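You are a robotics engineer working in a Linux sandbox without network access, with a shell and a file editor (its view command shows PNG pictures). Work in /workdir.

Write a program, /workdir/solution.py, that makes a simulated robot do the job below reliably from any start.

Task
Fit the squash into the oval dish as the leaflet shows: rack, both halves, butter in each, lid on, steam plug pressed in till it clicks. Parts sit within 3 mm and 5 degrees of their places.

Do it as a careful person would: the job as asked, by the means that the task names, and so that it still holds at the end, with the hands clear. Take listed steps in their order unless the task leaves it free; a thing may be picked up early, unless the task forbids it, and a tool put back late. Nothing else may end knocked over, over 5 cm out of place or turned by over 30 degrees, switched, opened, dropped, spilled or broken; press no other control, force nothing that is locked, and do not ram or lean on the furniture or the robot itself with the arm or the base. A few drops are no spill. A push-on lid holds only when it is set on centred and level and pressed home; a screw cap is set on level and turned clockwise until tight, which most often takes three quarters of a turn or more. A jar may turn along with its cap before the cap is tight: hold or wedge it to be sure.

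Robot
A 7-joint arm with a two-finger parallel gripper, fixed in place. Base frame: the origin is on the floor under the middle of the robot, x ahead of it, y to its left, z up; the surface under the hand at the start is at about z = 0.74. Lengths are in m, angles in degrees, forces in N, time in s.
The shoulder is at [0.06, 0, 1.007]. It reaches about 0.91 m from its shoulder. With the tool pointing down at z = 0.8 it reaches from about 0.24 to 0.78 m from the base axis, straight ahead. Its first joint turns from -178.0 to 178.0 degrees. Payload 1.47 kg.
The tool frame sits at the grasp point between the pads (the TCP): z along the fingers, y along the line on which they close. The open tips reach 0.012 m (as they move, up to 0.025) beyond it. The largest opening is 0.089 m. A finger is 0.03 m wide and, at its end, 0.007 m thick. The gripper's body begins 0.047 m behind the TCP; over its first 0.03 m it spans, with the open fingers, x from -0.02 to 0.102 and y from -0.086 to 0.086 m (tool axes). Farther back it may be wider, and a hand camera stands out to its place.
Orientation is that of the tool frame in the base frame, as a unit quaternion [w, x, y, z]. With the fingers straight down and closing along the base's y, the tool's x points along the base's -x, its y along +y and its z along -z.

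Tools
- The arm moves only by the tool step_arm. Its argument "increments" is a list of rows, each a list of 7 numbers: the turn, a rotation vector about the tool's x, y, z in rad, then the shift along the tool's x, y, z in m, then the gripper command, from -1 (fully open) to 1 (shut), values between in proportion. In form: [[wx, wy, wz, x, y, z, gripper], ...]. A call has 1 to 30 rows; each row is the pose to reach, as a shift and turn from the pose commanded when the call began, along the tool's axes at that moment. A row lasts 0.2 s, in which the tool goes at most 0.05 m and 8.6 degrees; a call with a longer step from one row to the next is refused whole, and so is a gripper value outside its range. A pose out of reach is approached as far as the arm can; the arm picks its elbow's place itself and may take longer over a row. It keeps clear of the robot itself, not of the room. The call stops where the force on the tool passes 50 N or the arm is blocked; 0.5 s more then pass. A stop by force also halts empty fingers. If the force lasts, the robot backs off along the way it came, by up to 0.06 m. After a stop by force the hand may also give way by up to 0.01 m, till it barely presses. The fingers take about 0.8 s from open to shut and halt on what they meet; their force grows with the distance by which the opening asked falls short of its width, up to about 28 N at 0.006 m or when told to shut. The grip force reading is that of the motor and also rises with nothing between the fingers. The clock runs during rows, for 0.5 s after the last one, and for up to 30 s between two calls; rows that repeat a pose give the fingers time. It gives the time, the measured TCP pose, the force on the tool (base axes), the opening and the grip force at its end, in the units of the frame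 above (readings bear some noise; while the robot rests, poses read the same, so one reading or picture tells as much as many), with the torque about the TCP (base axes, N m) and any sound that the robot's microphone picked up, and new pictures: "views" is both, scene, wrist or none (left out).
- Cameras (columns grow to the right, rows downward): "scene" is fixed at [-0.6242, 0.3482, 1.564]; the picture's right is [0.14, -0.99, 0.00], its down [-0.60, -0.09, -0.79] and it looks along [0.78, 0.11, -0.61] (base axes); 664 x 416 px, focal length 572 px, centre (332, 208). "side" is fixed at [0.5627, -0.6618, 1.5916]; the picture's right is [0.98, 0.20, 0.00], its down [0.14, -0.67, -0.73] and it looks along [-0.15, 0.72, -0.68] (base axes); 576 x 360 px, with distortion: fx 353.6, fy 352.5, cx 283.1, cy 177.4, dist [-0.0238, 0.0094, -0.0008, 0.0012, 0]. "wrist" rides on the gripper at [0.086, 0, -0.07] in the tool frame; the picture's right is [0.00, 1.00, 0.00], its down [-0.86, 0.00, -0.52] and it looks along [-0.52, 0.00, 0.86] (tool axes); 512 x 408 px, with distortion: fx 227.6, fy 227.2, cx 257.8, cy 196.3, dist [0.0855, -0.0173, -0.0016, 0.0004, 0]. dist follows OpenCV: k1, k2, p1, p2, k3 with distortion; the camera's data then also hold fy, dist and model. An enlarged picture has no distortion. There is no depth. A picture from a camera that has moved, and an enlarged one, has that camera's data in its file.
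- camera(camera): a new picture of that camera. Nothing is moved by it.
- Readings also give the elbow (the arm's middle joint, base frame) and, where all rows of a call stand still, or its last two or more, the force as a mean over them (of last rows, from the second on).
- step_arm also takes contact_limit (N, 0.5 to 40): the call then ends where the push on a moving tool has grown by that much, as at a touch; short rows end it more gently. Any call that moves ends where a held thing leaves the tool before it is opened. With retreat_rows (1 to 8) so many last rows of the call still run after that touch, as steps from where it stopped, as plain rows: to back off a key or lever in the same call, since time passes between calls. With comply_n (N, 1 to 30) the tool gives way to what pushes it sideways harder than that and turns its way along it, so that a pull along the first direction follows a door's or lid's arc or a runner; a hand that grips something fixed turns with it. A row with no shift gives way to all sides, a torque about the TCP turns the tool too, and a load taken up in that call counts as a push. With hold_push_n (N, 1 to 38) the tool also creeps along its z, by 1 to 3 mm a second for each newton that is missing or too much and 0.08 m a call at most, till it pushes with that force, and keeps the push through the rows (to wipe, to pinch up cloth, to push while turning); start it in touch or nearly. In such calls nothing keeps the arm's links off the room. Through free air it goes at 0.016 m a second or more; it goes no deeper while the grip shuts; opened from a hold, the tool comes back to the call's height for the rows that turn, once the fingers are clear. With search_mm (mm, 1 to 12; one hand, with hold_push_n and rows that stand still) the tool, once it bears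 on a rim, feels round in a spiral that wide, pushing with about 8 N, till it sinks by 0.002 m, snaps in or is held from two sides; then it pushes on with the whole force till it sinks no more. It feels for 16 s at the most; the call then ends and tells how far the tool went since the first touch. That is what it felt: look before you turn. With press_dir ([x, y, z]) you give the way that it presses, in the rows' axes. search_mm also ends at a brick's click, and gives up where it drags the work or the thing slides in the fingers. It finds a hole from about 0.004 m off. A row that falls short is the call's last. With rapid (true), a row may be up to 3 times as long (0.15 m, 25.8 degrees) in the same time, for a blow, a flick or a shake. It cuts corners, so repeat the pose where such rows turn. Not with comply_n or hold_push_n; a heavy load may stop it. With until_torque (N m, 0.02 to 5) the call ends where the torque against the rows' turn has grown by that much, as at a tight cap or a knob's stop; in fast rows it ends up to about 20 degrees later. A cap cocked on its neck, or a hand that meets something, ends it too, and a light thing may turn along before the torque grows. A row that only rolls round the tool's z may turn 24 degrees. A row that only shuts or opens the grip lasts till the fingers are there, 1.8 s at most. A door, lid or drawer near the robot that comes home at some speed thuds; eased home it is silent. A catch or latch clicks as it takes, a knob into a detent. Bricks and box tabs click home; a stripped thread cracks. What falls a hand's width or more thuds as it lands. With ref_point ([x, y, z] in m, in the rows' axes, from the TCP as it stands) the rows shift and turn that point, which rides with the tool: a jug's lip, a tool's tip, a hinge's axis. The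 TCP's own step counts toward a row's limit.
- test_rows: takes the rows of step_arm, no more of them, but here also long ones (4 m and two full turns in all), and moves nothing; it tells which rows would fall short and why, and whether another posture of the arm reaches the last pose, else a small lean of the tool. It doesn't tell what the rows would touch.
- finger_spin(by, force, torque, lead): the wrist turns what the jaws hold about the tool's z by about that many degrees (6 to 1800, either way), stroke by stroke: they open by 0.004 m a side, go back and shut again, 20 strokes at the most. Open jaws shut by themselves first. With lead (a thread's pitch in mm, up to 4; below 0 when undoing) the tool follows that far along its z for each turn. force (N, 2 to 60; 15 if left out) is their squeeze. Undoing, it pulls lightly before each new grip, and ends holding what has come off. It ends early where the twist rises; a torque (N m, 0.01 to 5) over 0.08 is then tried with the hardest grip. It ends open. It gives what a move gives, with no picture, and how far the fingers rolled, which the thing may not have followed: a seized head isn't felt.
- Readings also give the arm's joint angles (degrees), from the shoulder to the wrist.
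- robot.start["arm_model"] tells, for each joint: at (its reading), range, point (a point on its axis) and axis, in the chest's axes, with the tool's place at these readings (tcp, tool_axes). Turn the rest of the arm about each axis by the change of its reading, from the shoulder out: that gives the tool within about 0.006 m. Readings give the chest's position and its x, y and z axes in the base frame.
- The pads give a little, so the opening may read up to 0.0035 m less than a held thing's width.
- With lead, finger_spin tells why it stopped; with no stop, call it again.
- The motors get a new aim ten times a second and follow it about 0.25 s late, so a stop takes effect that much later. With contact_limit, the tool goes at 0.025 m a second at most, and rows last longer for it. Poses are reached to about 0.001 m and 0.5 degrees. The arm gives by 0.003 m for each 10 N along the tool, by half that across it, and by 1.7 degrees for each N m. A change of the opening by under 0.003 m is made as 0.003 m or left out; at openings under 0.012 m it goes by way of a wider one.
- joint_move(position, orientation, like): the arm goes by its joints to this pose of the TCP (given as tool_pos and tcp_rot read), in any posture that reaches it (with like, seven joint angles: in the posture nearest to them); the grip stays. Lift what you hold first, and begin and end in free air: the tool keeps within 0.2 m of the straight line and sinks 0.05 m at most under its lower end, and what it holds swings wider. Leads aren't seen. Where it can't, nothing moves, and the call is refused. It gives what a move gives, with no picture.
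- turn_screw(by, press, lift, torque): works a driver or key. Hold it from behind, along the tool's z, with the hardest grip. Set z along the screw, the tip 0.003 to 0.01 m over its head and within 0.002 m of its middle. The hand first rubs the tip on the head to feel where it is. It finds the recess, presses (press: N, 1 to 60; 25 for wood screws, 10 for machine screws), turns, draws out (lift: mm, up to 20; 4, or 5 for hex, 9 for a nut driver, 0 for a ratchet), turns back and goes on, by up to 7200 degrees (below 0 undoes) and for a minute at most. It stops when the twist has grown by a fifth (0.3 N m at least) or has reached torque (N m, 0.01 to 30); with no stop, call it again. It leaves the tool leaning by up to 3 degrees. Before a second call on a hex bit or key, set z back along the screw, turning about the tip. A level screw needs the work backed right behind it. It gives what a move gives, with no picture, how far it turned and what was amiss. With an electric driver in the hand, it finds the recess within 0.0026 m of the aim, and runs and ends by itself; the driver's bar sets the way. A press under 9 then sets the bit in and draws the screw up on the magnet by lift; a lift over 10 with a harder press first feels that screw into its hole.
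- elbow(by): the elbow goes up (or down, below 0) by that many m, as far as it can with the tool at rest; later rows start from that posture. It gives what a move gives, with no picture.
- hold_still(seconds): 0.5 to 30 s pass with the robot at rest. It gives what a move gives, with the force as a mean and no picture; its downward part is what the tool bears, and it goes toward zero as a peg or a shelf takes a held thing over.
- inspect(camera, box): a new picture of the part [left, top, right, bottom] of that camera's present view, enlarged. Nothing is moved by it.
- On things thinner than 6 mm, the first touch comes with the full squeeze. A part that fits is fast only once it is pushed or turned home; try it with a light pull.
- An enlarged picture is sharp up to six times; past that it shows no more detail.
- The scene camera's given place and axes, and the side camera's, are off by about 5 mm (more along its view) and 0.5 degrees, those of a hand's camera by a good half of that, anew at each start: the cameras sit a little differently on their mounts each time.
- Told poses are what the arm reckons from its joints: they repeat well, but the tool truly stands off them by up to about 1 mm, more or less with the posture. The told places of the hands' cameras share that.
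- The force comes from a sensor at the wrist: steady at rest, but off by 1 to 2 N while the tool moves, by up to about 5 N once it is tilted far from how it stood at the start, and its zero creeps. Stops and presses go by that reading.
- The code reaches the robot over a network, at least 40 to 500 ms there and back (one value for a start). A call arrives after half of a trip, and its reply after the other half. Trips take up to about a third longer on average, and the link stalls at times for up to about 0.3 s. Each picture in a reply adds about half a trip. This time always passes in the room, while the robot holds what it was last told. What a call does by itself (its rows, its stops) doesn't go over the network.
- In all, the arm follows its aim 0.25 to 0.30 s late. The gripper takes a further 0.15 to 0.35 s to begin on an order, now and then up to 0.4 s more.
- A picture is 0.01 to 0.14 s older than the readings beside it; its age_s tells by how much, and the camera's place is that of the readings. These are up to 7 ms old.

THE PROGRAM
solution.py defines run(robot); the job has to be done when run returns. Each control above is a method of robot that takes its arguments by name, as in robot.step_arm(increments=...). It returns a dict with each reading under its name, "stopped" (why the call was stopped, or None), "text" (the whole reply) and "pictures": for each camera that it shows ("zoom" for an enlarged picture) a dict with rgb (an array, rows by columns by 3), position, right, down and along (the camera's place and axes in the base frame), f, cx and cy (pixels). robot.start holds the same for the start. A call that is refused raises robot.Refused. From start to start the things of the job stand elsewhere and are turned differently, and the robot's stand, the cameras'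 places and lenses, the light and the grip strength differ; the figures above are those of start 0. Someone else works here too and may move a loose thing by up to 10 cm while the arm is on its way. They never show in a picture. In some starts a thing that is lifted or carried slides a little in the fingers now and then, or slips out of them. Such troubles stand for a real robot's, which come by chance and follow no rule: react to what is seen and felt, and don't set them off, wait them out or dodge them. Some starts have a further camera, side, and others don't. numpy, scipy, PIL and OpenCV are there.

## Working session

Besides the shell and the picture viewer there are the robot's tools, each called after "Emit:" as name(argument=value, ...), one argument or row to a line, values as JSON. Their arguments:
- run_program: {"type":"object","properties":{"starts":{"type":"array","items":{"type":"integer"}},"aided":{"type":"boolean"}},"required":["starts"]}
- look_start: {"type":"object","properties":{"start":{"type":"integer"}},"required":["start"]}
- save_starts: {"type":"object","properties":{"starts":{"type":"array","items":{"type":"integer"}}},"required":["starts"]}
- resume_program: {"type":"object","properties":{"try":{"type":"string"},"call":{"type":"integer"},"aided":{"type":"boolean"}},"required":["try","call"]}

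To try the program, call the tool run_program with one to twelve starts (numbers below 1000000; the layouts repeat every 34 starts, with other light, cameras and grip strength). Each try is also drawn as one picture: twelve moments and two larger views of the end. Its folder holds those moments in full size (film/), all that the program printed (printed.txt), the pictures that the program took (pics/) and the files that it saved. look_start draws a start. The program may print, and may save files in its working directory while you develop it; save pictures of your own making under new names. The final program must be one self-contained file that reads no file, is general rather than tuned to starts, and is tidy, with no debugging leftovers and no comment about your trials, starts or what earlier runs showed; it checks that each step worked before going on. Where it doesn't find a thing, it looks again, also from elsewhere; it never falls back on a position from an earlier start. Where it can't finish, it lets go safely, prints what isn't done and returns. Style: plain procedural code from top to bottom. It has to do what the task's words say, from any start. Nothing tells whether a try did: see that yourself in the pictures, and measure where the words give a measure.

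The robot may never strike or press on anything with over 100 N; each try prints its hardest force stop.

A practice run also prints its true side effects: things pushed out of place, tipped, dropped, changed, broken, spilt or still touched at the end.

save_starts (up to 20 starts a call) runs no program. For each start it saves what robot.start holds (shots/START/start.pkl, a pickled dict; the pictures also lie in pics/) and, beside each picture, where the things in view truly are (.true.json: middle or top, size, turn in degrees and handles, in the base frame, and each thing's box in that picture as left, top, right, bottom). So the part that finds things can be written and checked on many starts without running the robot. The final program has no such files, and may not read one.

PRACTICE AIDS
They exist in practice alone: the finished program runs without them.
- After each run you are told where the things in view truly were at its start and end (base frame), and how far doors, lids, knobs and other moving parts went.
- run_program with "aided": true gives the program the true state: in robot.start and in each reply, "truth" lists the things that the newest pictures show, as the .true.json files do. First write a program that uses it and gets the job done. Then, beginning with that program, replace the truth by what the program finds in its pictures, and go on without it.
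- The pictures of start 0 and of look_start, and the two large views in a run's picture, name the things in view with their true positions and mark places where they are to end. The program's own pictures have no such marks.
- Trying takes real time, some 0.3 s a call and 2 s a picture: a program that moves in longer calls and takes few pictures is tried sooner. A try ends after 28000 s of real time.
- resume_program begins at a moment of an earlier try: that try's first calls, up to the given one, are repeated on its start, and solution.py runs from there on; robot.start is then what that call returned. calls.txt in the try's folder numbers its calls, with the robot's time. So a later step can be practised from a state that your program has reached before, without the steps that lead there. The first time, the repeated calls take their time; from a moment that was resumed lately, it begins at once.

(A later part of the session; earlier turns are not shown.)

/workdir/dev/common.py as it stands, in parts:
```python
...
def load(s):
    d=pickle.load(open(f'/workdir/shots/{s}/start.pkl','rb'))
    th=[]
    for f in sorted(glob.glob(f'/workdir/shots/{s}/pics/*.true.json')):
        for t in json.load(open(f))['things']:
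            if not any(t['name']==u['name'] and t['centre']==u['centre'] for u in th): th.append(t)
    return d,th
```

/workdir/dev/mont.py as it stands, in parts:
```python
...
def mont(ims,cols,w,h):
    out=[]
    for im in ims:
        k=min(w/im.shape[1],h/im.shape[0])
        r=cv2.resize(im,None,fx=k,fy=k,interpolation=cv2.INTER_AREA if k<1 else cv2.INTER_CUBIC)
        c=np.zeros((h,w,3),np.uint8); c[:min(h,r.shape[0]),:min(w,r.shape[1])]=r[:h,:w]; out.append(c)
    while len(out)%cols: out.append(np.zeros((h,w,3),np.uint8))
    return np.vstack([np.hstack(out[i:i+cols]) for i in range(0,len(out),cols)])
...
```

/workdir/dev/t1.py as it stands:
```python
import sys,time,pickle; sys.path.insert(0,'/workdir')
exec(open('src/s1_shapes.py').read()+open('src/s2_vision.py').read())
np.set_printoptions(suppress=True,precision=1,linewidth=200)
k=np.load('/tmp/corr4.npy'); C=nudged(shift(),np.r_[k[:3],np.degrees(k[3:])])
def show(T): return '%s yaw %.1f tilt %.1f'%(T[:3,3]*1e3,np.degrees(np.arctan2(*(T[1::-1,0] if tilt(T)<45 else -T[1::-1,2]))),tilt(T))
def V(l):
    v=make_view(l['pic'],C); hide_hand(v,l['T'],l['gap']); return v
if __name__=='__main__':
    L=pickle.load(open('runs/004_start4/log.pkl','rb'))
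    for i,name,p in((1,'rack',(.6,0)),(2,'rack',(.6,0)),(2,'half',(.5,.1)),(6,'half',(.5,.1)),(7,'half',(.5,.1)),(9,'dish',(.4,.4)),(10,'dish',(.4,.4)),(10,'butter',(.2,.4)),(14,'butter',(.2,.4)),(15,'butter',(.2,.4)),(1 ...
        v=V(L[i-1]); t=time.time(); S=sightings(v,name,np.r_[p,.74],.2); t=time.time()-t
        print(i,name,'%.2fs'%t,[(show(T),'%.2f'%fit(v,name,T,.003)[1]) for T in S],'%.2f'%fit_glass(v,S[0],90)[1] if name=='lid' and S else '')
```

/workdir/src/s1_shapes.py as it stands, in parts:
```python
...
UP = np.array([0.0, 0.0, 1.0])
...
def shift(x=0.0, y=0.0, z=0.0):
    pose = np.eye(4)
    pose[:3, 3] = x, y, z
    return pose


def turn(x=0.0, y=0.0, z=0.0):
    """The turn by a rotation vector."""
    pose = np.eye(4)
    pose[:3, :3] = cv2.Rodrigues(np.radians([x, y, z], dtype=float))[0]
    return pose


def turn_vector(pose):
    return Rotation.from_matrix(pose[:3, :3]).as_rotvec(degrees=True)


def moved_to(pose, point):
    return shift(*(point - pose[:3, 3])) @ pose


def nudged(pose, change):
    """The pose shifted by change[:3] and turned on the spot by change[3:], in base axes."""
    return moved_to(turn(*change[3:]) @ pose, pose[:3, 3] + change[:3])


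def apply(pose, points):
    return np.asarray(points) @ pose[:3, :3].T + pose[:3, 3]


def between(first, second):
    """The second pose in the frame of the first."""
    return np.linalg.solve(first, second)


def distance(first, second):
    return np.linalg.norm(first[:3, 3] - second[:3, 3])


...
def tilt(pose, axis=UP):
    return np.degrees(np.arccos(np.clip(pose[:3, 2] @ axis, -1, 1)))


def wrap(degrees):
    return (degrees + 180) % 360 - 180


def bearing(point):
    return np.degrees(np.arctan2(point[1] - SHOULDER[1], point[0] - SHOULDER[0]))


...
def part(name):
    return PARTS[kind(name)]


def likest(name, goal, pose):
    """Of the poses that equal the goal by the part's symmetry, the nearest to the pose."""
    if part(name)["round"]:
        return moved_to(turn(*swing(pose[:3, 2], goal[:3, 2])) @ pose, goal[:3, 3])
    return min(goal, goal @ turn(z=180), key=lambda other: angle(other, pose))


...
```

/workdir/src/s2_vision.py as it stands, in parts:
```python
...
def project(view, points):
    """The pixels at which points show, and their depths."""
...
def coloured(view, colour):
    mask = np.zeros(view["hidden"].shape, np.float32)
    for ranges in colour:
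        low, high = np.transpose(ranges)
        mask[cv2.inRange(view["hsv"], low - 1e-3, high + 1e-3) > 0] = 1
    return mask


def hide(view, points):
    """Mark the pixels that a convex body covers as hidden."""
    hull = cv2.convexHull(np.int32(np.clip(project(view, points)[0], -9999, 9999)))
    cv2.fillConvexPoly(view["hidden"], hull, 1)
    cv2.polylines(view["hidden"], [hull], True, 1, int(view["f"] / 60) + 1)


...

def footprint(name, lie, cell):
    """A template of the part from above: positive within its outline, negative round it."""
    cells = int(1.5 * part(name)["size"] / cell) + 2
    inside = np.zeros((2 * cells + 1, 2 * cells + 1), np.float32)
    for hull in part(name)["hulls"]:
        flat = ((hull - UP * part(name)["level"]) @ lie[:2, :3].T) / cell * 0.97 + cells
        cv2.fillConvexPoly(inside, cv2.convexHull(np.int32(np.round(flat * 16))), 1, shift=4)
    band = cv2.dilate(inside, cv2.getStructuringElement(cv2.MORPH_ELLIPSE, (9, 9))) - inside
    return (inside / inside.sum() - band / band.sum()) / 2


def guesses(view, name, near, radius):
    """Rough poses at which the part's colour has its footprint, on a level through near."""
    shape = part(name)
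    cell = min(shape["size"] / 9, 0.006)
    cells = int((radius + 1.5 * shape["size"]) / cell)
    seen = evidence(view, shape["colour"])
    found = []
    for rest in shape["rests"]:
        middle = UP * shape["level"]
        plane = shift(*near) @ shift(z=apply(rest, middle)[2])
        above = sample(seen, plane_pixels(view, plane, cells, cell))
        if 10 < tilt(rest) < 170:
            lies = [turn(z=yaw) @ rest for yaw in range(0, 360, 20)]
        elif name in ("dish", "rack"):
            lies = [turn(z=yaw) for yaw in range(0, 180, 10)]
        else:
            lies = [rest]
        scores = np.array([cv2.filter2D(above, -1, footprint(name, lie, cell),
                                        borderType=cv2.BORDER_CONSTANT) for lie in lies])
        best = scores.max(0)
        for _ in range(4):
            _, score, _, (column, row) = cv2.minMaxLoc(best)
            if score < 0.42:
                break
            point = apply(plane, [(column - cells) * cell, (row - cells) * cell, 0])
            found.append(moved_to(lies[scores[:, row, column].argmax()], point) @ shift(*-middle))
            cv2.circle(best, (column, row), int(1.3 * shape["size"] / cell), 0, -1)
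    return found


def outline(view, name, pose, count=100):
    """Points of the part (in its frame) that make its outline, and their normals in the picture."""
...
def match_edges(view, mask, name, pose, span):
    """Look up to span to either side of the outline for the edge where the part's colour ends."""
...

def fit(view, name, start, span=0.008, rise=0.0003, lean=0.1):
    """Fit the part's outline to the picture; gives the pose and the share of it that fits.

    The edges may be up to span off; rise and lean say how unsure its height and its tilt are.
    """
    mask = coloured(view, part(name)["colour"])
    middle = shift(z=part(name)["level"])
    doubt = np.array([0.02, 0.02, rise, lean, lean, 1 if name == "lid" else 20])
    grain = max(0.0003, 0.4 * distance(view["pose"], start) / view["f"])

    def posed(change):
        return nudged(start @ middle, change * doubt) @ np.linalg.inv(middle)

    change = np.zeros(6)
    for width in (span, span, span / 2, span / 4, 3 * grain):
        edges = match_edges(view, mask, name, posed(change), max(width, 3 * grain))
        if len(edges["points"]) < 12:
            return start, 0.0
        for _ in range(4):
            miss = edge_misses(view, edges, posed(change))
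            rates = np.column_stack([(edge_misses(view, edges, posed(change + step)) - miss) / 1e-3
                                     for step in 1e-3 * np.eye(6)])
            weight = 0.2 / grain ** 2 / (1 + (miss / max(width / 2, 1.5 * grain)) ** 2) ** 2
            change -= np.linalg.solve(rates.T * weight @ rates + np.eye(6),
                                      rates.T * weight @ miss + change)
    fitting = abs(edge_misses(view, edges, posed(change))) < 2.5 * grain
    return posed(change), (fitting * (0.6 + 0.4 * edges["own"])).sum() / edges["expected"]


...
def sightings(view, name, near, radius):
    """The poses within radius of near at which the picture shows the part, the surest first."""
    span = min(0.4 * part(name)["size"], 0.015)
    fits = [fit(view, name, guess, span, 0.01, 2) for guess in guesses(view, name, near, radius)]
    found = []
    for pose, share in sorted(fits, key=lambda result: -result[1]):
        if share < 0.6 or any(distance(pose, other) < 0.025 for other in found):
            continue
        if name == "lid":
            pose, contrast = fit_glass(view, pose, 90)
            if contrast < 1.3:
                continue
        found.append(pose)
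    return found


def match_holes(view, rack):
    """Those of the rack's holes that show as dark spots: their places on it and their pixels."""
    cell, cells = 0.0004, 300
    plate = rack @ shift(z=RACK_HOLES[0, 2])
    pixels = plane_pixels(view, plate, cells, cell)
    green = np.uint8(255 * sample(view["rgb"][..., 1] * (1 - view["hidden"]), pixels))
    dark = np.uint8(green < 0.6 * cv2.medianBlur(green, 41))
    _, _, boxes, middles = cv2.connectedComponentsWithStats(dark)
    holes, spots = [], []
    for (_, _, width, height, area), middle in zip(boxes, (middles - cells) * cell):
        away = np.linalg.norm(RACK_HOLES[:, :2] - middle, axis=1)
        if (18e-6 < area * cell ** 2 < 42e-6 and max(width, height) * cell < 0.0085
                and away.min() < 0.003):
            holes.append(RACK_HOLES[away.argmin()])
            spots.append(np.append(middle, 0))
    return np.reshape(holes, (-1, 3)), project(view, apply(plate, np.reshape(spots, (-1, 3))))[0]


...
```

View /workdir/start0/pics/000_scene.png

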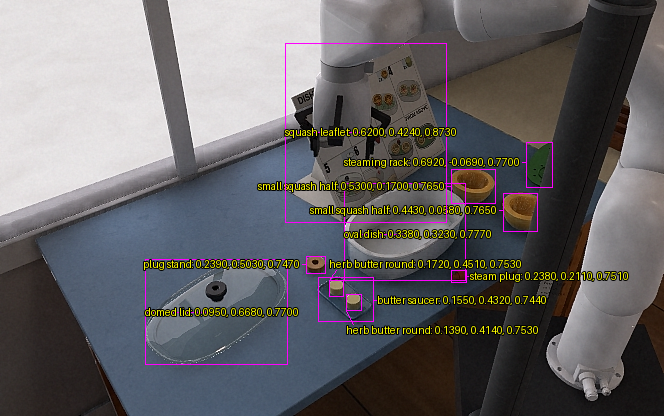

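View /workdir/runs/005_start4/film.png

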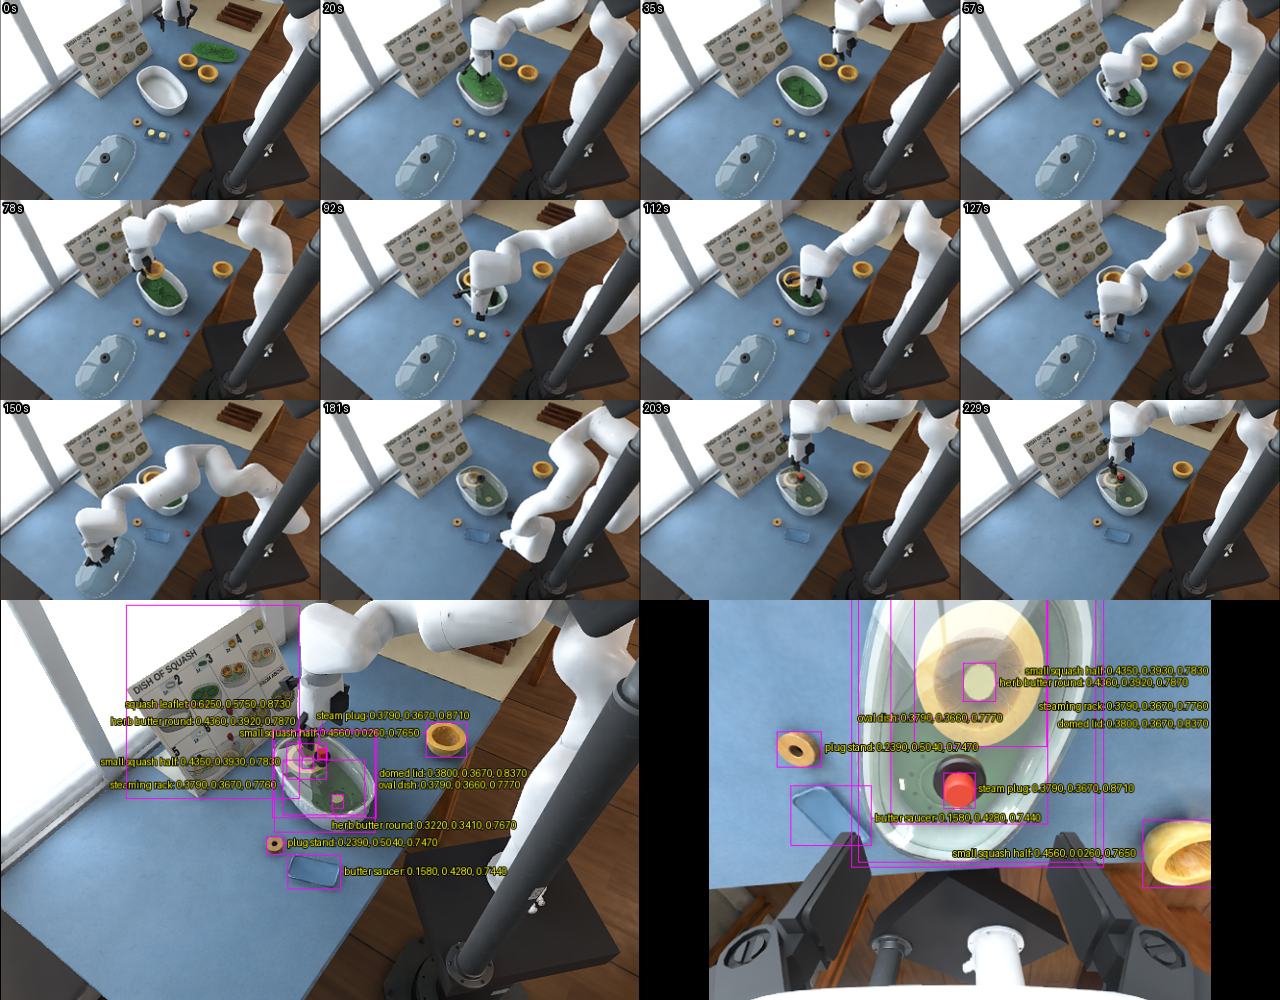

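```bash
cd /workdir && python3 -c "
import pickle
L=pickle.load(open('runs/004_start4/log.pkl','rb'))
print([(i+1,l['tag'],l['cam']) for i,l in enumerate(L)])
L=pickle.load(open('runs/005_start4/log.pkl','rb'))
print([(i+1,l['tag']) for i,l in enumerate(L)])
"; cat dev/logm.py dev/mont.py; ls /tmp/corr4.npy
```

```text
[(1, 'rack', 'wrist'), (2, 'rack', 'wrist'), (3, 'rack', 'wrist'), (4, 'rack', 'wrist'), (5, 'squash half', 'wrist'), (6, 'squash half', 'wrist'), (7, 'squash half', 'wrist'), (8, 'squash half', 'wrist'), (9, 'dish', 'wrist'), (10, 'dish', 'wrist'), (11, 'dish', 'wrist'), (12, 'dish', 'wrist'), (13, 'butter round', 'wrist'), (14, 'butter round', 'wrist'), (15, 'butter round', 'wrist'), (16, 'butter round', 'wrist'), (17, 'steam plug', 'wrist'), (18, 'steam plug', 'wrist'), (19, 'steam plug', 'wrist'), (20, 'steam plug', 'wrist'), (21, 'lid', 'wrist'), (22, 'lid', 'wrist'), (23, 'lid', 'wrist'), (24, 'lid', 'wrist'), (25, 'rack low', 'wrist'), (26, 'rack low', 'wrist'), (27, 'dish low', 'wrist'), (28, 'lid low', 'wrist'), (29, 'lid low', 'wrist'), (30, 'steam plug low', 'wrist')]
[(1, 'rack pre'), (2, 'rack at'), (3, 'rack shut'), (4, 'rack lifted'), (5, 'rack hover'), (6, 'rack near'), (7, 'rack set'), (8, 'rack done'), (9, 'squash half pre'), (10, 'squash half at'), (11, 'squash half shut'), (12, 'squash half lifted'), (13, 'squash half hover'), (14, 'squash half near'), (15, 'squash half set'), (16, 'squash half done'), (17, 'squash half pre'), (18, 'squash half at'), (19, 'squash half shut'), (20, 'squash half lifted'), (21, 'squash half hover'), (22, 'squash half near'), (23, 'squash half set'), (24, 'squash half done'), (25, 'butter round pre'), (26, 'butter round at'), (27, 'butter round shut'), (28, 'butter round lifted'), (29, 'butter round hover'),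 (30, 'butter round near'), (31, 'butter round set'), (32, 'butter round done'), (33, 'butter round pre'), (34, 'butter round at'), (35, 'butter round shut'), (36, 'butter round lifted'), (37, 'butter round hover'), (38, 'butter round near'), (39, 'butter round set'), (40, 'butter round done'), (41, 'lid pre'), (42, 'lid at'), (43, 'lid shut'), (44, 'lid lifted'), (45, 'lid hover'), (46, 'lid near'), (47, 'lid set'), (48, 'lid done'), (49, 'plug pre'), (50, 'plug at'), (51, 'plug lifted'), (52, 'plug z'), (53, 'plug hover'), (54, 'plug z'), (55, 'plug z'), (56, 'gripper'), (57, 'gripper'), (58, 'plug top'), (59, 'press pre'), (60, 'end'), (61, 'gripper'), (62, 'gripper')]
import sys; sys.path.insert(0,'/workdir')
from dev.mont import *
L=pickle.load(open(sys.argv[1]+'/log.pkl','rb'))
ims=[]
for i in map(int,sys.argv[4:]):
    im=L[i-1]['pic']['rgb'][:,:,::-1].copy(); cv2.putText(im,'%d %s'%(i,L[i-1]['tag']),(3,14),0,0.5,(0,255,255),1); ims.append(im)
w=int(sys.argv[3])
cv2.imwrite('/tmp/m1.png',mont(ims,int(sys.argv[2]),w,int(w*408/512)))
import sys; sys.path.insert(0,'/workdir')
from dev.common import *
def mont(ims,cols,w,h):
    out=[]
    for im in ims:
        k=min(w/im.shape[1],h/im.shape[0])
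        r=cv2.resize(im,None,fx=k,fy=k,interpolation=cv2.INTER_AREA if k<1 else cv2.INTER_CUBIC)
        c=np.zeros((h,w,3),np.uint8); c[:min(h,r.shape[0]),:min(w,r.shape[1])]=r[:h,:w]; out.append(c)
    while len(out)%cols: out.append(np.zeros((h,w,3),np.uint8))
    return np.vstack([np.hstack(out[i:i+cols]) for i in range(0,len(out),cols)])
if __name__=='__main__':
    out,cols,w,h=sys.argv[1],*map(int,sys.argv[2:5])
    ims=[]
    for f in sys.argv[5:]:
        im=cv2.imread(f); cv2.putText(im,f[-32:],(3,14),0,0.5,(0,255,255),1); ims.append(im)
    cv2.imwrite(out,mont(ims,cols,w,h))
/tmp/corr4.npy
```

```bash
cd /workdir && python3 -c "
import pickle
L=pickle.load(open('runs/003_start6/log.pkl','rb'))
print([(i+1,l['tag'],l['cam']) for i,l in enumerate(L)])
" 2>&1 | tail -1; ls runs/003_start6/pics | head -30; python3 dev/logm.py runs/005_start4 5 300 1 2 5 6 8 17 18 21 22 24 33 34 37 38 40 41 42 45 46 48 49 50 51 53 58
```

```text
FileNotFoundError: [Errno 2] No such file or directory: 'runs/003_start6/log.pkl'
000_scene.json
000_scene.png
000_side.json
000_side.png
000_wrist.json
000_wrist.png
001_zoom.json
001_zoom.png
002_zoom.json
002_zoom.png
003_zoom.json
003_zoom.png
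004_zoom.json
004_zoom.png
005_zoom.json
005_zoom.png
006_zoom.json
006_zoom.png
007_zoom.json
007_zoom.png
008_zoom.json
008_zoom.png
009_zoom.json
009_zoom.png
010_zoom.json
010_zoom.png
011_zoom.json
011_zoom.png
012_zoom.json
012_zoom.png
```

View /tmp/m1.png

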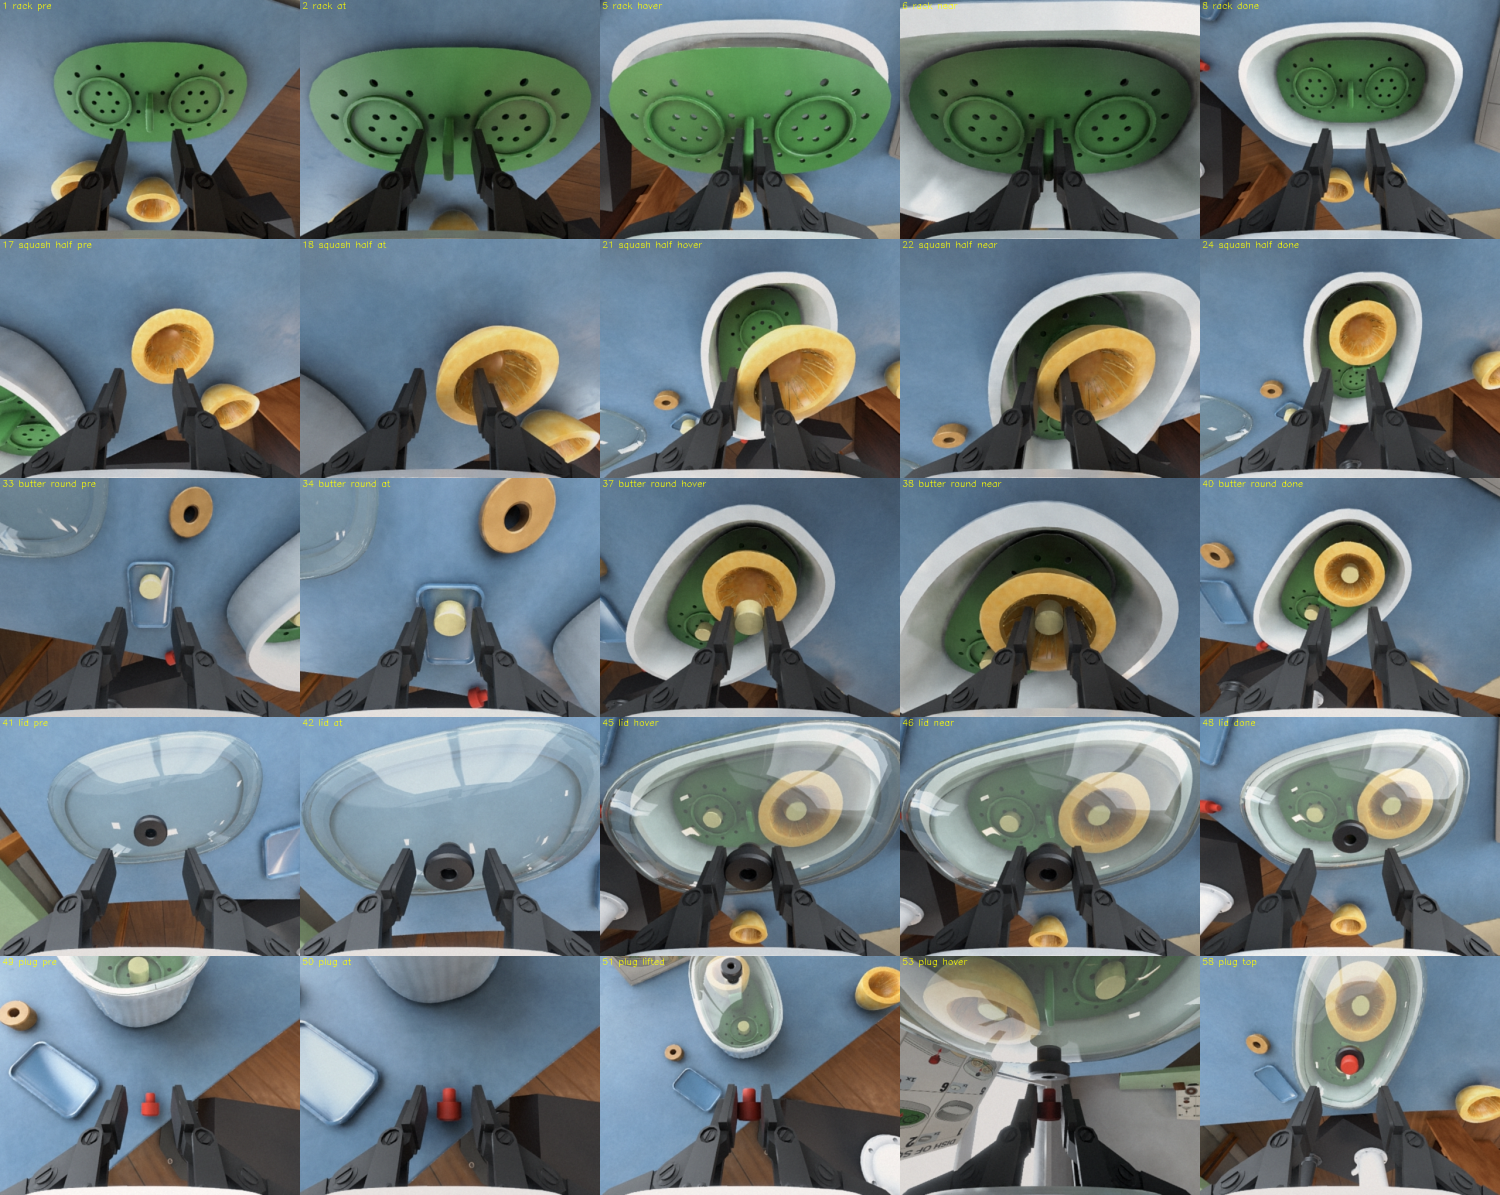

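View /workdir/runs/003_start6/pics/001_zoom.png

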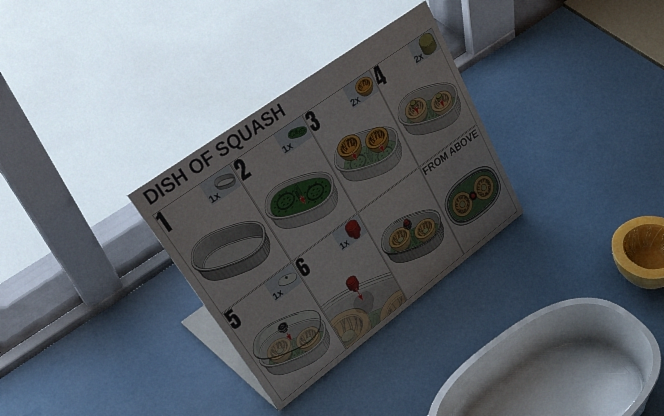

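```bash
cd /workdir && cp /tmp/corr4.npy dev/corr4.npy && python3 - <<'EOF'
import re
s=open('src/s2_vision.py').read()
a=s.index('def fit(view'); b=s.index('    change = np.zeros(6)')
s=s[:a]+'''def fit(view, name, start, span, doubt, pivot=None):
    """Fit the part's outline to the picture; gives the pose and the share of it that fits.

    The edges may be up to span off. The doubt tells how far the part may have shifted along
    and turned about the pivot's axes; without a pivot these are the base's, at the part.
    """
    mask = coloured(view, part(name)["colour"])
    grain = max(0.0003, 0.4 * distance(view["pose"], start) / view["f"])
    if pivot is None:
        pivot = shift(*middle(name, start))
    riding = between(pivot, start)

    def posed(change):
        return pivot @ nudged(shift(), change * doubt) @ riding

'''+s[b:]
s=s.replace('fit(view, name, guess, span, 0.01, 2)','fit(view, name, guess, span, LOOSE)')
s=s.replace('''        middle = UP * shape["level"]
        plane = shift(*near) @ shift(z=apply(rest, middle)[2])''','''        plane = shift(*near) @ shift(z=middle(name, rest)[2])''')
s=s.replace('''            found.append(moved_to(lies[scores[:, row, column].argmax()], point) @ shift(*-middle))''','''            lie = lies[scores[:, row, column].argmax()]
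            found.append(moved_to(lie, point - middle(name, lie)))''')
s=s.replace('for (_, _, width, height, area), middle in zip(boxes, (middles - cells) * cell):','for (_, _, width, height, area), spot in zip(boxes, (middles - cells) * cell):').replace('RACK_HOLES[:, :2] - middle,','RACK_HOLES[:, :2] - spot,').replace('np.append(middle, 0)','np.append(spot, 0)')
s=s.replace('''def footprint(''','''RESTING = [0.02, 0.02, 0.0001, 0.05, 0.05, 20]
LOOSE = [0.02, 0.02, 0.01, 4, 4, 20]
HELD = [0.002, 0.001, 0.002, 1, 3, 2]


def footprint(''')
open('src/s2_vision.py','w').write(s)
s=open('src/s1_shapes.py').read()
s=s.replace('''def likest(''','''def middle(name, pose):
    return apply(pose, UP * part(name)["level"])


def likest(''')
open('src/s1_shapes.py','w').write(s)
EOF
sed -i 's#/tmp/corr4.npy#dev/corr4.npy#' dev/t1.py
cat > dev/t2.py <<'EOF'
import sys; sys.path.insert(0,'/workdir')
from dev.t1 import *
NAMES={'rack':('steaming rack',.03),'half':('small squash half',.025),'butter':('herb butter round',.009),'lid':('domed lid',.0303),'plug':('steam plug',.0015),'dish':('oval dish',.037)}
def tp(l,name,near=None):
    n,h=NAMES[name]; c=[t for t in l['truth'] if t['name']==n]
    if not c: return None
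    t=min(c,key=lambda t:np.linalg.norm((t['centre']-l['T'][:3,3])[:2]))
    R=turn(z=t['yaw'])@(turn(y=-90) if t['tilt']>45 else shift())
    return shift(*t['centre'])@R@shift(z=-h)
def err(T,P): return '%s yaw %5.1f tilt %4.1f'%((T-P)[:3,3]*1e3,wrap(turn_vector(T@np.linalg.inv(P))[2]),tilt(T,P[:3,2]))
if __name__=='__main__':
  L=pickle.load(open('runs/005_start4/log.pkl','rb'))
  for name,rng in (('rack',range(1,9)),('half',range(17,25)),('butter',range(25,41)),('lid',range(41,49)),('plug',[49,50,51,52,53,54,55,58,60])):
    for i in rng:
        l=L[i-1]; v=V(l); P=tp(l,name); S=shift(.002,-.002)@P
        a,sa=fit(v,name,S,.006,RESTING); b,sb=fit(v,name,S,.006,LOOSE); c,sc=fit(v,name,P,.006,HELD,l['T']@shift(z=.015))
        out='%2d %-20s R %s %.2f | L %s %.2f | H %s %.2f'%(i,l['tag'],err(a,P),sa,err(b,P),sb,err(c,P),sc)
        D=tp(l,'dish')
        if D is not None and distance(D,l['T'])<.25:
            if name!='lid' and 'done' not in l['tag']: hide(v,apply(P,part(name)['body']))
            d,sd=fit(v,'dish',D,.006,RESTING); out+=' | D %s %.2f'%(err(d,D),sd)
        print(out)
EOF
python3 dev/t2.py
```

```text
 1 rack pre             R [0.7 0.2 0.1] yaw   0.1 tilt  0.0 1.00 | L [0.6 0.  0.2] yaw   0.1 tilt  0.3 1.00 | H [ 0.6 -0.   0.2] yaw   0.0 tilt  0.2 1.00
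 2 rack at              R [0.7 0.2 0.1] yaw   0.1 tilt  0.0 0.99 | L [0.8 0.3 0.3] yaw   0.1 tilt  0.1 0.99 | H [0.6 0.1 0.3] yaw  -0.0 tilt  0.1 0.99
 3 rack shut            R [0.6 0.1 0.1] yaw  -0.0 tilt  0.0 0.99 | L [0.7 0.2 0.4] yaw   0.0 tilt  0.1 0.99 | H [ 0.6 -0.   0.3] yaw  -0.1 tilt  0.1 0.99
 4 rack lifted          R [-1.3 -1.3 -0. ] yaw  -0.7 tilt  0.0 0.91 | L [-0.4  0.3 -0.3] yaw  -0.1 tilt  0.9 0.99 | H [-0.6 -0.  -0.3] yaw  -0.2 tilt  0.8 0.99
 5 rack hover           R [-0.  -0.5 -0. ] yaw  -0.0 tilt  0.0 0.98 | L [-0.4 -0.7 -0. ] yaw   0.1 tilt  0.2 0.97 | H [-0.1 -0.5 -0. ] yaw  -0.0 tilt  0.0 0.98 | D [-1.4 -0.1 -0. ] yaw   0.6 tilt  0.0 0.83
 6 rack near            R [-0.4  0.  -0.1] yaw  -0.1 tilt  0.0 0.98 | L [-0.6 -0.1 -0.3] yaw  -0.0 tilt  0.3 0.98 | H [-0.3  0.  -0.3] yaw  -0.1 tilt  0.3 0.98 | D [0. 0. 0.] yaw   0.0 tilt  0.0 0.00
 7 rack set             R [-0.5  0.5  0.1] yaw   0.0 tilt  0.0 0.94 | L [-0.5  0.4  0.3] yaw  -0.0 tilt  0.2 0.94 | H [-0.4  0.5  0.3] yaw  -0.1 tilt  0.2 0.94 | D [0. 0. 0.] yaw   0.0 tilt  0.0 0.00
 8 rack done            R [-0.8  0.3  0. ] yaw   0.1 tilt  0.0 0.77 | L [-1.7 -0.1  0.7] yaw   0.4 tilt  1.5 0.83 | H [-0.4  0.5  0.8] yaw  -0.2 tilt  0.2 0.83 | D [-0.6  0.3 -0.1] yaw   0.4 tilt  0.0 1.00
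17 squash half pre      R [-0.6  0.5  0. ] yaw  -4.5 tilt  0.0 0.95 | L [-0.3  0.7  0.7] yaw   1.5 tilt  0.1 0.96 | H [-0.3  0.8  0.7] yaw  -0.0 tilt  0.1 0.96 | D [0. 0. 0.] yaw   0.0 tilt  0.0 0.00
18 squash half at       R [-0.4  0.9  0.1] yaw   1.7 tilt  0.0 0.86 | L [0.2 1.5 0.7] yaw   2.0 tilt  0.6 0.93 | H [0.1 1.4 0.6] yaw   0.0 tilt  0.5 0.94 | D [0. 0. 0.] yaw   0.0 tilt  0.0 0.00
19 squash half shut     R [-0.2  0.4  0. ] yaw   1.0 tilt  0.0 0.87 | L [0.2 0.9 0.4] yaw   4.2 tilt  0.3 0.91 | H [0.  0.8 0.3] yaw  -0.0 tilt  0.2 0.92 | D [0. 0. 0.] yaw   0.0 tilt  0.0 0.00
20 squash half lifted   R [0.7 0.4 0. ] yaw   1.6 tilt  0.0 0.62 | L [ 0.4 -1.   1.2] yaw -13.7 tilt  2.3 0.53 | H [0.1 0.1 0.3] yaw   0.4 tilt  1.0 0.64
21 squash half hover    R [ 0.6  0.9 -0. ] yaw   0.6 tilt  0.0 0.56 | L [ 0.1  0.9 -0.8] yaw -17.2 tilt  1.0 0.75 | H [-0.1  0.7 -1. ] yaw  -0.0 tilt  0.8 0.74 | D [ 0.7  0.7 -0. ] yaw   1.1 tilt  0.0 1.00
22 squash half near     R [ 0.3  1.2 -0. ] yaw  -0.8 tilt  0.0 0.90 | L [0.3 2.  0.7] yaw  -3.0 tilt  1.3 0.96 | H [0.2 1.8 0.4] yaw   0.2 tilt  1.0 0.92 | D [ 0.4  1.6 -0. ] yaw   0.2 tilt  0.0 0.79
23 squash half set      R [ 0.6  1.1 -0. ] yaw  -5.5 tilt  0.0 0.78 | L [ 0.5  1.7 -0.2] yaw  -3.7 tilt  1.2 0.96 | H [ 0.4  1.4 -0.4] yaw   0.3 tilt  0.9 0.95 | D [-0.2  2.8 -0. ] yaw  -0.6 tilt  0.0 0.85
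24 squash half done     R [-0.4 -0.6  0. ] yaw   4.9 tilt  0.0 0.99 | L [0.1 0.1 1.2] yaw  -0.7 tilt  0.1 0.94 | H [-0.  -0.1  0.9] yaw   0.2 tilt  0.2 0.92 | D [0.3 0.7 0. ] yaw   0.7 tilt  0.0 1.00
25 butter round pre     R [ 0.3  0.1 -0. ] yaw  -1.9 tilt  0.0 1.00 | L [ 0.1 -0.5 -0.9] yaw  -3.5 tilt  1.3 1.00 | H [ 0.1 -0.4 -0.8] yaw   0.1 tilt  0.5 1.00
26 butter round at      R [ 0.5  0.2 -0. ] yaw  -8.1 tilt  0.0 0.96 | L [ 0.1 -0.7 -1. ] yaw  -0.8 tilt  1.0 0.98 | H [ 0.1 -0.6 -0.9] yaw  -0.1 tilt  0.6 0.97 | D [0. 0. 0.] yaw   0.0 tilt  0.0 0.00
27 butter round shut    R [ 0.7  0.5 -0. ] yaw  -7.9 tilt  0.0 1.00 | L [-0.1 -0.9 -1.5] yaw  -0.6 tilt  2.2 1.00 | H [ 0.  -0.7 -1.4] yaw   0.0 tilt  0.9 1.00 | D [0. 0. 0.] yaw   0.0 tilt  0.0 0.00
28 butter round lifted  R [-0.1  1.2 -0. ] yaw  -2.7 tilt  0.0 0.84 | L [19.1 43.1 51.5] yaw -19.8 tilt  1.6 0.04 | H [-0.6  0.2 -1. ] yaw  -0.1 tilt  0.8 0.84
29 butter round hover   R [0.2 0.6 0. ] yaw  -5.0 tilt  0.0 1.00 | L [-0.6 -0.8 -1.4] yaw   2.7 tilt  2.5 1.00 | H [-0.4 -0.4 -1.1] yaw  -0.0 tilt  1.1 1.00 | D [ 0.1  0.7 -0. ] yaw   0.9 tilt  0.0 0.83
30 butter round near    R [ 0.2  1.3 -0. ] yaw  -8.2 tilt  0.0 1.00 | L [ 2. -2.  0.] yaw   0.0 tilt  0.0 0.00 | H [-0.4 -0.1 -1.6] yaw   0.0 tilt  0.7 1.00 | D [0. 0. 0.] yaw   0.0 tilt  0.0 0.00
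31 butter round set     R [ 0.4  0.5 -0. ] yaw  -7.9 tilt  0.0 1.00 | L [ 2. -2.  0.] yaw   0.0 tilt  0.0 0.00 | H [-0.3 -0.8 -1.4] yaw  -0.0 tilt  0.9 1.00 | D [0. 0. 0.] yaw   0.0 tilt  0.0 0.00
32 butter round done    R [ 0.   0.4 -0. ] yaw   2.4 tilt  0.0 0.92 | L [-0.1 -0.1 -1.3] yaw   3.6 tilt  0.6 0.93 | H [-0.1  0.2 -0.6] yaw   0.0 tilt  0.0 0.91 | D [ 0.  1. -0.] yaw   0.9 tilt  0.0 1.00
33 butter round pre     R [ 0.3  0.9 -0. ] yaw   3.2 tilt  0.0 0.95 | L [ 0.   0.  -1.4] yaw  -2.5 tilt  1.7 0.94 | H [ 0.   0.2 -1.3] yaw   0.0 tilt  0.3 0.94 | D [0. 0. 0.] yaw   0.0 tilt  0.0 0.00
34 butter round at      R [ 0.5  1.  -0. ] yaw  12.2 tilt  0.0 0.95 | L [-0.1 -0.1 -1.2] yaw  -5.2 tilt  1.6 0.92 | H [-0.  -0.  -1.1] yaw  -0.0 tilt  0.9 0.93 | D [0. 0. 0.] yaw   0.0 tilt  0.0 0.00
35 butter round shut    R [-0.3  0.4 -0. ] yaw  -6.4 tilt  0.0 1.00 | L [-1.1 -1.1 -1.7] yaw   0.1 tilt  2.4 1.00 | H [-0.9 -0.9 -1.5] yaw  -0.0 tilt  1.2 1.00 | D [0. 0. 0.] yaw   0.0 tilt  0.0 0.00
36 butter round lifted  R [-0.3  0.7 -0. ] yaw  -0.7 tilt  0.0 0.83 | L [23.9 50.8 55.8] yaw   7.3 tilt  0.3 0.13 | H [-0.7 -0.1 -0.9] yaw  -0.0 tilt  1.1 0.84
37 butter round hover   R [ 0.4  1.1 -0. ] yaw   6.4 tilt  0.0 1.00 | L [-0.5 -0.6 -1.8] yaw  -6.0 tilt  2.1 1.00 | H [-0.3 -0.2 -1.5] yaw   0.0 tilt  0.7 1.00 | D [-0.   0.1 -0. ] yaw   0.8 tilt  0.0 1.00
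38 butter round near    R [ 0.3 -0.1  0. ] yaw   2.9 tilt  0.0 0.85 | L [34.  58.7 73.3] yaw  -3.1 tilt  2.4 0.37 | H [-0.1 -1.2 -1.1] yaw  -0.0 tilt  1.7 0.89 | D [ 0.4 -0.6 -0. ] yaw   1.8 tilt  0.0 0.98
39 butter round set     R [-0.   1.1 -0. ] yaw   7.4 tilt  0.0 0.76 | L [-7.9 11.4  2.3] yaw   1.3 tilt  1.0 0.25 | H [-0.6  0.1 -1.3] yaw  -0.0 tilt  0.4 0.78 | D [ 0.4 -1.7 -0. ] yaw   2.9 tilt  0.0 0.77
40 butter round done    R [-0.   0.5  0. ] yaw  -5.3 tilt  0.0 0.75 | L [-0.6 -0.7 -3.7] yaw  -2.2 tilt  1.3 0.74 | H [-0.4 -0.3 -2.1] yaw   0.1 tilt  0.3 0.73 | D [ 0.1  0.2 -0. ] yaw   0.7 tilt  0.0 1.00
41 lid pre              R [-0.2  0.4 -0. ] yaw  -3.1 tilt  0.0 0.99 | L [-0.4 -0.2 -0.9] yaw  -0.2 tilt  0.4 0.99 | H [-0.7  0.2 -0.8] yaw   0.0 tilt  0.2 0.99
42 lid at               R [-0.5  0.2 -0. ] yaw   1.8 tilt  0.0 0.90 | L [ 2. -2.  0.] yaw   0.0 tilt  0.0 0.00 | H [-0.7  0.  -0.2] yaw   0.0 tilt  0.1 0.89
43 lid shut             R [ 0.3  0.9 -0. ] yaw   2.0 tilt  0.0 0.91 | L [12.3  3.6  9.8] yaw   0.1 tilt  0.8 0.66 | H [-0.1  0.5 -0.9] yaw   0.1 tilt  0.5 0.89
44 lid lifted           R [-0.1  0.5 -0. ] yaw  -1.9 tilt  0.0 0.94 | L [2.5 2.9 3.3] yaw  -4.9 tilt  2.3 0.67 | H [-0.1  0.4 -0.4] yaw   0.0 tilt  0.5 0.93
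45 lid hover            R [ 1.4 -4.9 -0. ] yaw  -1.3 tilt  0.0 0.68 | L [ 2. -2.  0.] yaw   0.0 tilt  0.0 0.00 | H [ 0.9 -2.3  2.3] yaw   0.0 tilt  4.2 0.84 | D [-0.8 -0.2 -0. ] yaw   0.7 tilt  0.0 0.71
46 lid near             R [ 2.4 -3.1 -0. ] yaw   1.7 tilt  0.0 0.48 | L [ 2. -2.  0.] yaw   0.0 tilt  0.0 0.00 | H [ 0.3 -1.9  2.3] yaw   0.1 tilt  4.0 0.86 | D [-1.1 -0.4 -0. ] yaw   1.2 tilt  0.0 0.63
47 lid set              R [-0.1  0.8 -0. ] yaw   9.2 tilt  0.0 0.80 | L [ 2. -2.  0.] yaw   0.0 tilt  0.0 0.00 | H [ 1.7 -2.2  2.3] yaw  -0.1 tilt  4.7 0.51 | D [-0.7  2.  -0. ] yaw   0.4 tilt  0.0 0.70
48 lid done             R [ 0.5 -0.3 -0. ] yaw  -9.6 tilt  0.0 0.97 | L [ 0.6 -1.3 -1.3] yaw  -7.7 tilt  0.3 0.98 | H [ 0.9 -1.3 -1.2] yaw  -0.0 tilt  0.3 0.98 | D [2.3 3.1 0. ] yaw  -0.3 tilt  0.0 0.76
49 plug pre             R [-0.2  0.6 -0. ] yaw  -0.1 tilt  0.1 1.00 | L [-0.2  0.7 -2.1] yaw  -0.0 tilt  0.4 1.00 | H [-0.2  0.6 -1.7] yaw  -0.1 tilt  0.1 1.00
50 plug at              R [-0.3  0.4 -0. ] yaw  -0.0 tilt  0.0 0.99 | L [-0.2  0.5 -2.3] yaw  -0.2 tilt  1.3 1.00 | H [-0.2  0.5 -2. ] yaw  -0.2 tilt  1.1 0.99
51 plug lifted          R [ 1.1 -0.2 -0. ] yaw  16.9 tilt 16.9 0.35 | L [ 1.3 -3.1 25.4] yaw  12.5 tilt 12.5 0.52 | H [-2.   0.5  0.5] yaw   0.1 tilt  0.4 0.44
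52 plug z               R [ 0.9 -0.   0. ] yaw   5.6 tilt  5.6 0.57 | L [ 0.  -1.9 20.2] yaw   3.6 tilt  3.7 0.55 | H [-1.7  0.3  1.6] yaw   1.0 tilt  1.0 0.55
53 plug hover           R [-3.1 12.1 -0. ] yaw  -6.8 tilt  0.0 0.57 | L [ 0.5  1.6 -1.3] yaw -10.8 tilt  0.5 0.92 | H [ 0.4  1.9 -1.3] yaw  -0.3 tilt  0.3 0.94 | D [-3.2  3.7  0. ] yaw   7.7 tilt  0.0 0.52
54 plug z               R [-2.8  9.  -0. ] yaw  -8.7 tilt  0.0 0.58 | L [ 0.4 -0.2 -1.1] yaw  22.4 tilt  0.4 0.88 | H [ 0.3  0.7 -1.2] yaw  -0.1 tilt  0.7 0.87 | D [0. 0. 0.] yaw   0.0 tilt  0.0 0.00
55 plug z               R [-0.2  2.3 -0.1] yaw  21.1 tilt  0.0 0.81 | L [ 0.7 -0.3 -0.6] yaw -17.7 tilt  0.8 0.88 | H [ 0.7  0.5 -0.6] yaw  -0.2 tilt  0.7 0.87 | D [0. 0. 0.] yaw   0.0 tilt  0.0 0.00
58 plug top             R [ 1.1  0.5 -0. ] yaw   2.9 tilt  0.0 0.97 | L [ 0.6  0.  -1.2] yaw  -2.1 tilt  1.1 0.96 | H [ 0.7  0.1 -1.2] yaw   0.0 tilt  0.2 0.97 | D [3.9 0.8 0. ] yaw   3.4 tilt  0.0 0.62
60 end                  R [ 0.9  0.4 -0. ] yaw  -8.3 tilt  0.0 0.99 | L [ 0.  -0.3 -1.7] yaw   3.1 tilt  0.6 0.99 | H [ 0.2 -0.2 -1.5] yaw  -0.0 tilt  0.3 1.00 | D [-2.1  2.8  0. ] yaw   0.1 tilt  0.0 0.77
```

```bash
cd /workdir && cat > dev/lay.py <<'EOF'
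import sys; sys.path.insert(0,'/workdir')
from dev.common import *
from dev.t1 import *
for s in range(34):
    d,th=load(s); g=lambda n:[t for t in th if t['name']==n]
    def P(t): return shift(*t['centre'][:2],TABLE)@turn(z=t['yaw'])
    Lf=P(g('squash leaflet')[0])@shift(y=-.0965)
    o='%2d '%s
    for n in('oval dish','steaming rack','domed lid','steam plug'):
        o+=' %s %s'%(n[-4:],np.round(between(Lf,P(g(n)[0]))[:2,3]*1e3).astype(int) if g(n) else None)
    if g('steam plug'):
        p=P(g('steam plug')[0])
        for n in('plug stand','butter saucer','oval dish'):
            if g(n): o+=' %s %s'%(n[-5:],np.round(abs(between(P(g(n)[0]),p)[:2,3])*1e3).astype(int))
        o+=' roll %d'%wrap(g('steam plug')[0]['yaw']+180-bearing(p[:3,3]))
    print(o, len(th), set(t['name'] for t in th)-{'oval dish','steaming rack','domed lid','steam plug','plug stand','butter saucer','squash leaflet','small squash half','herb butter round'} or '')
EOF
python3 dev/lay.py
```

```text
 0  dish [-173 -148] rack [ 342 -266]  lid [-570   -5] plug [-191 -297] stand [206 207] aucer [109 210]  dish [  5 150] roll -112 11 Traceback (most recent call last):
  File "/workdir/dev/lay.py", line 7, in <module>
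    Lf=P(g('squash leaflet')[0])@shift(y=-.0965)
         ~~~~~~~~~~~~~~~~~~~^^^
IndexError: list index out of range
```

```bash
cd /workdir && sed -i "s/    def P(t)/    if not g('squash leaflet'): print(s,'no leaflet'); continue\n    def P(t)/" dev/lay.py && python3 dev/lay.py; cat > dev/draw.py <<'EOF'
from dev.t1 import *
from dev.mont import mont
def draw(v,name,T,label='',span=.002,size=380,also=None):
    e=match_edges(v,coloured(v,part(name)['colour']),name,T,span); px=project(v,apply(T,outline(v,name,T)[0]))[0]
    c=(px.min(0)+px.max(0))/2; k=size/(1.35*np.ptp(px,axis=0).max()); M=np.array([[k,0,size/2-k*c[0]],[0,k,size/2-k*c[1]]])
    im=cv2.warpAffine(np.uint8(255*v['rgb'][...,::-1]**.7),M,(size,size),flags=cv2.INTER_CUBIC); h=cv2.warpAffine(v['hidden'],M,(size,size))>.5
    cv2.drawContours(im,cv2.findContours(np.uint8(h),1,1)[0],-1,(255,0,255),1)
    f=lambda p:tuple(np.int32(np.round(M@np.r_[p,1])).tolist())
    for p in px: cv2.circle(im,f(p),1,(255,255,0),-1)
    if also is not None:
        for p in project(v,apply(also,outline(v,name,also)[0]))[0]: cv2.circle(im,f(p),1,(255,255,255),-1)
    for p,o in zip(e['pixels'],e['own']): cv2.circle(im,f(p),1,(0,255,0) if o else (0,0,255),-1)
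    cv2.putText(im,label,(3,14),0,.45,(0,255,255),1); return im
EOF
python3 - <<'EOF'
from dev.t2 import *
from dev.draw import *
L=pickle.load(open('runs/005_start4/log.pkl','rb'))
ims=[draw(V(L[i-1]),n,tp(L[i-1],n),str(i),.003,300) for i,n in((20,'half'),(21,'half'),(28,'butter'),(39,'butter'),(40,'butter'),(44,'lid'),(45,'lid'),(52,'plug'),(48,'dish'),(8,'rack'))]
cv2.imwrite('/tmp/m1.png',mont(ims,5,300,300))
EOF
```

```text
 0  dish [-173 -148] rack [ 342 -266]  lid [-570   -5] plug [-191 -297] stand [206 207] aucer [109 210]  dish [  5 150] roll -112 11 
1 no leaflet
 2  dish [  50 -235] rack [ 459 -185]  lid [-366 -139] plug [-114 -226] stand [52  5] aucer [90 87]  dish [ 57 154] roll 43 11 
3 no leaflet
 4  dish [  -4 -226] rack [ 427 -273]  lid [-421 -273] plug [-108 -450]  dish [244  34] roll 113 9 
5 no leaflet
6 no leaflet
7 no leaflet
8 no leaflet
9 no leaflet
10 no leaflet
11 no leaflet
12 no leaflet
13 no leaflet
14 no leaflet
15 no leaflet
16 no leaflet
17 no leaflet
18 no leaflet
19  dish [  37 -261] rack [ 539 -196]  lid [-345 -175] plug [  -1 -116] stand [165  82] aucer [180 162]  dish [ 40 144] roll 37 11 
20 no leaflet
21 no leaflet
22 no leaflet
23 no leaflet
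24 no leaflet
25 no leaflet
26 no leaflet
27 no leaflet
28 no leaflet
29 no leaflet
30 no leaflet
31 no leaflet
32 no leaflet
33 no leaflet
```

View /tmp/m1.png

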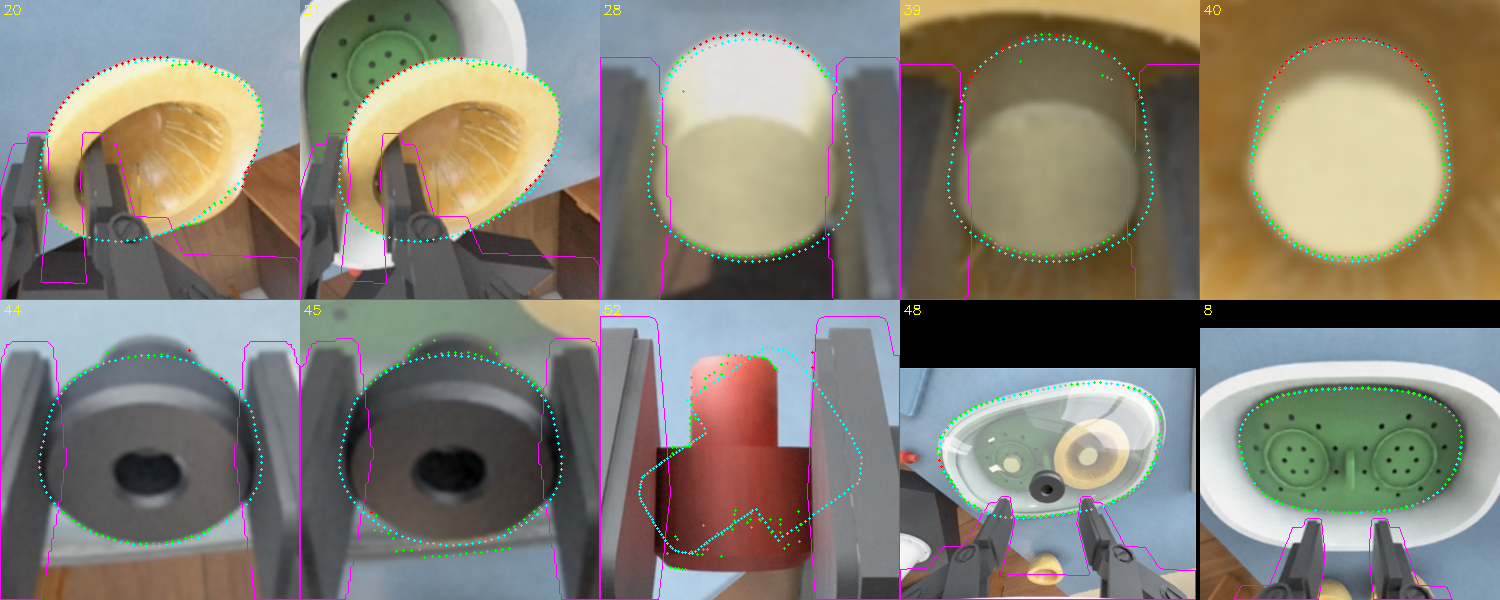

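```bash
cd /workdir && python3 - <<'EOF'
from dev.common import *
import collections
c=collections.Counter()
for s in range(40):
    d,th=load(s)
    c.update((t['name'],tuple(t['size'])) for t in th)
print(c)
print(open(sorted(glob.glob('shots/1/pics/*.true.json'))[0]).read()[:100])
EOF
```

```text
Counter({('small squash half', (0.102, 0.102, 0.051)): 80, ('herb butter round', (0.028, 0.028, 0.018)): 80, ('oval dish', (0.286, 0.182, 0.074)): 40, ('steaming rack', (0.251, 0.147, 0.06)): 40, ('domed lid', (0.286, 0.182, 0.061)): 40, ('steam plug', (0.022, 0.022, 0.027)): 40, ('butter saucer', (0.11, 0.06, 0.008)): 27, ('plug stand', (0.04, 0.04, 0.014)): 23, ('squash leaflet', (0.42, 0.193, 0.265)): 5})
{"time_s": 0.0, "things": [{"name": "oval dish", "centre": [0.495, 0.35, 0.777], "size": [0.286, 0.1
```

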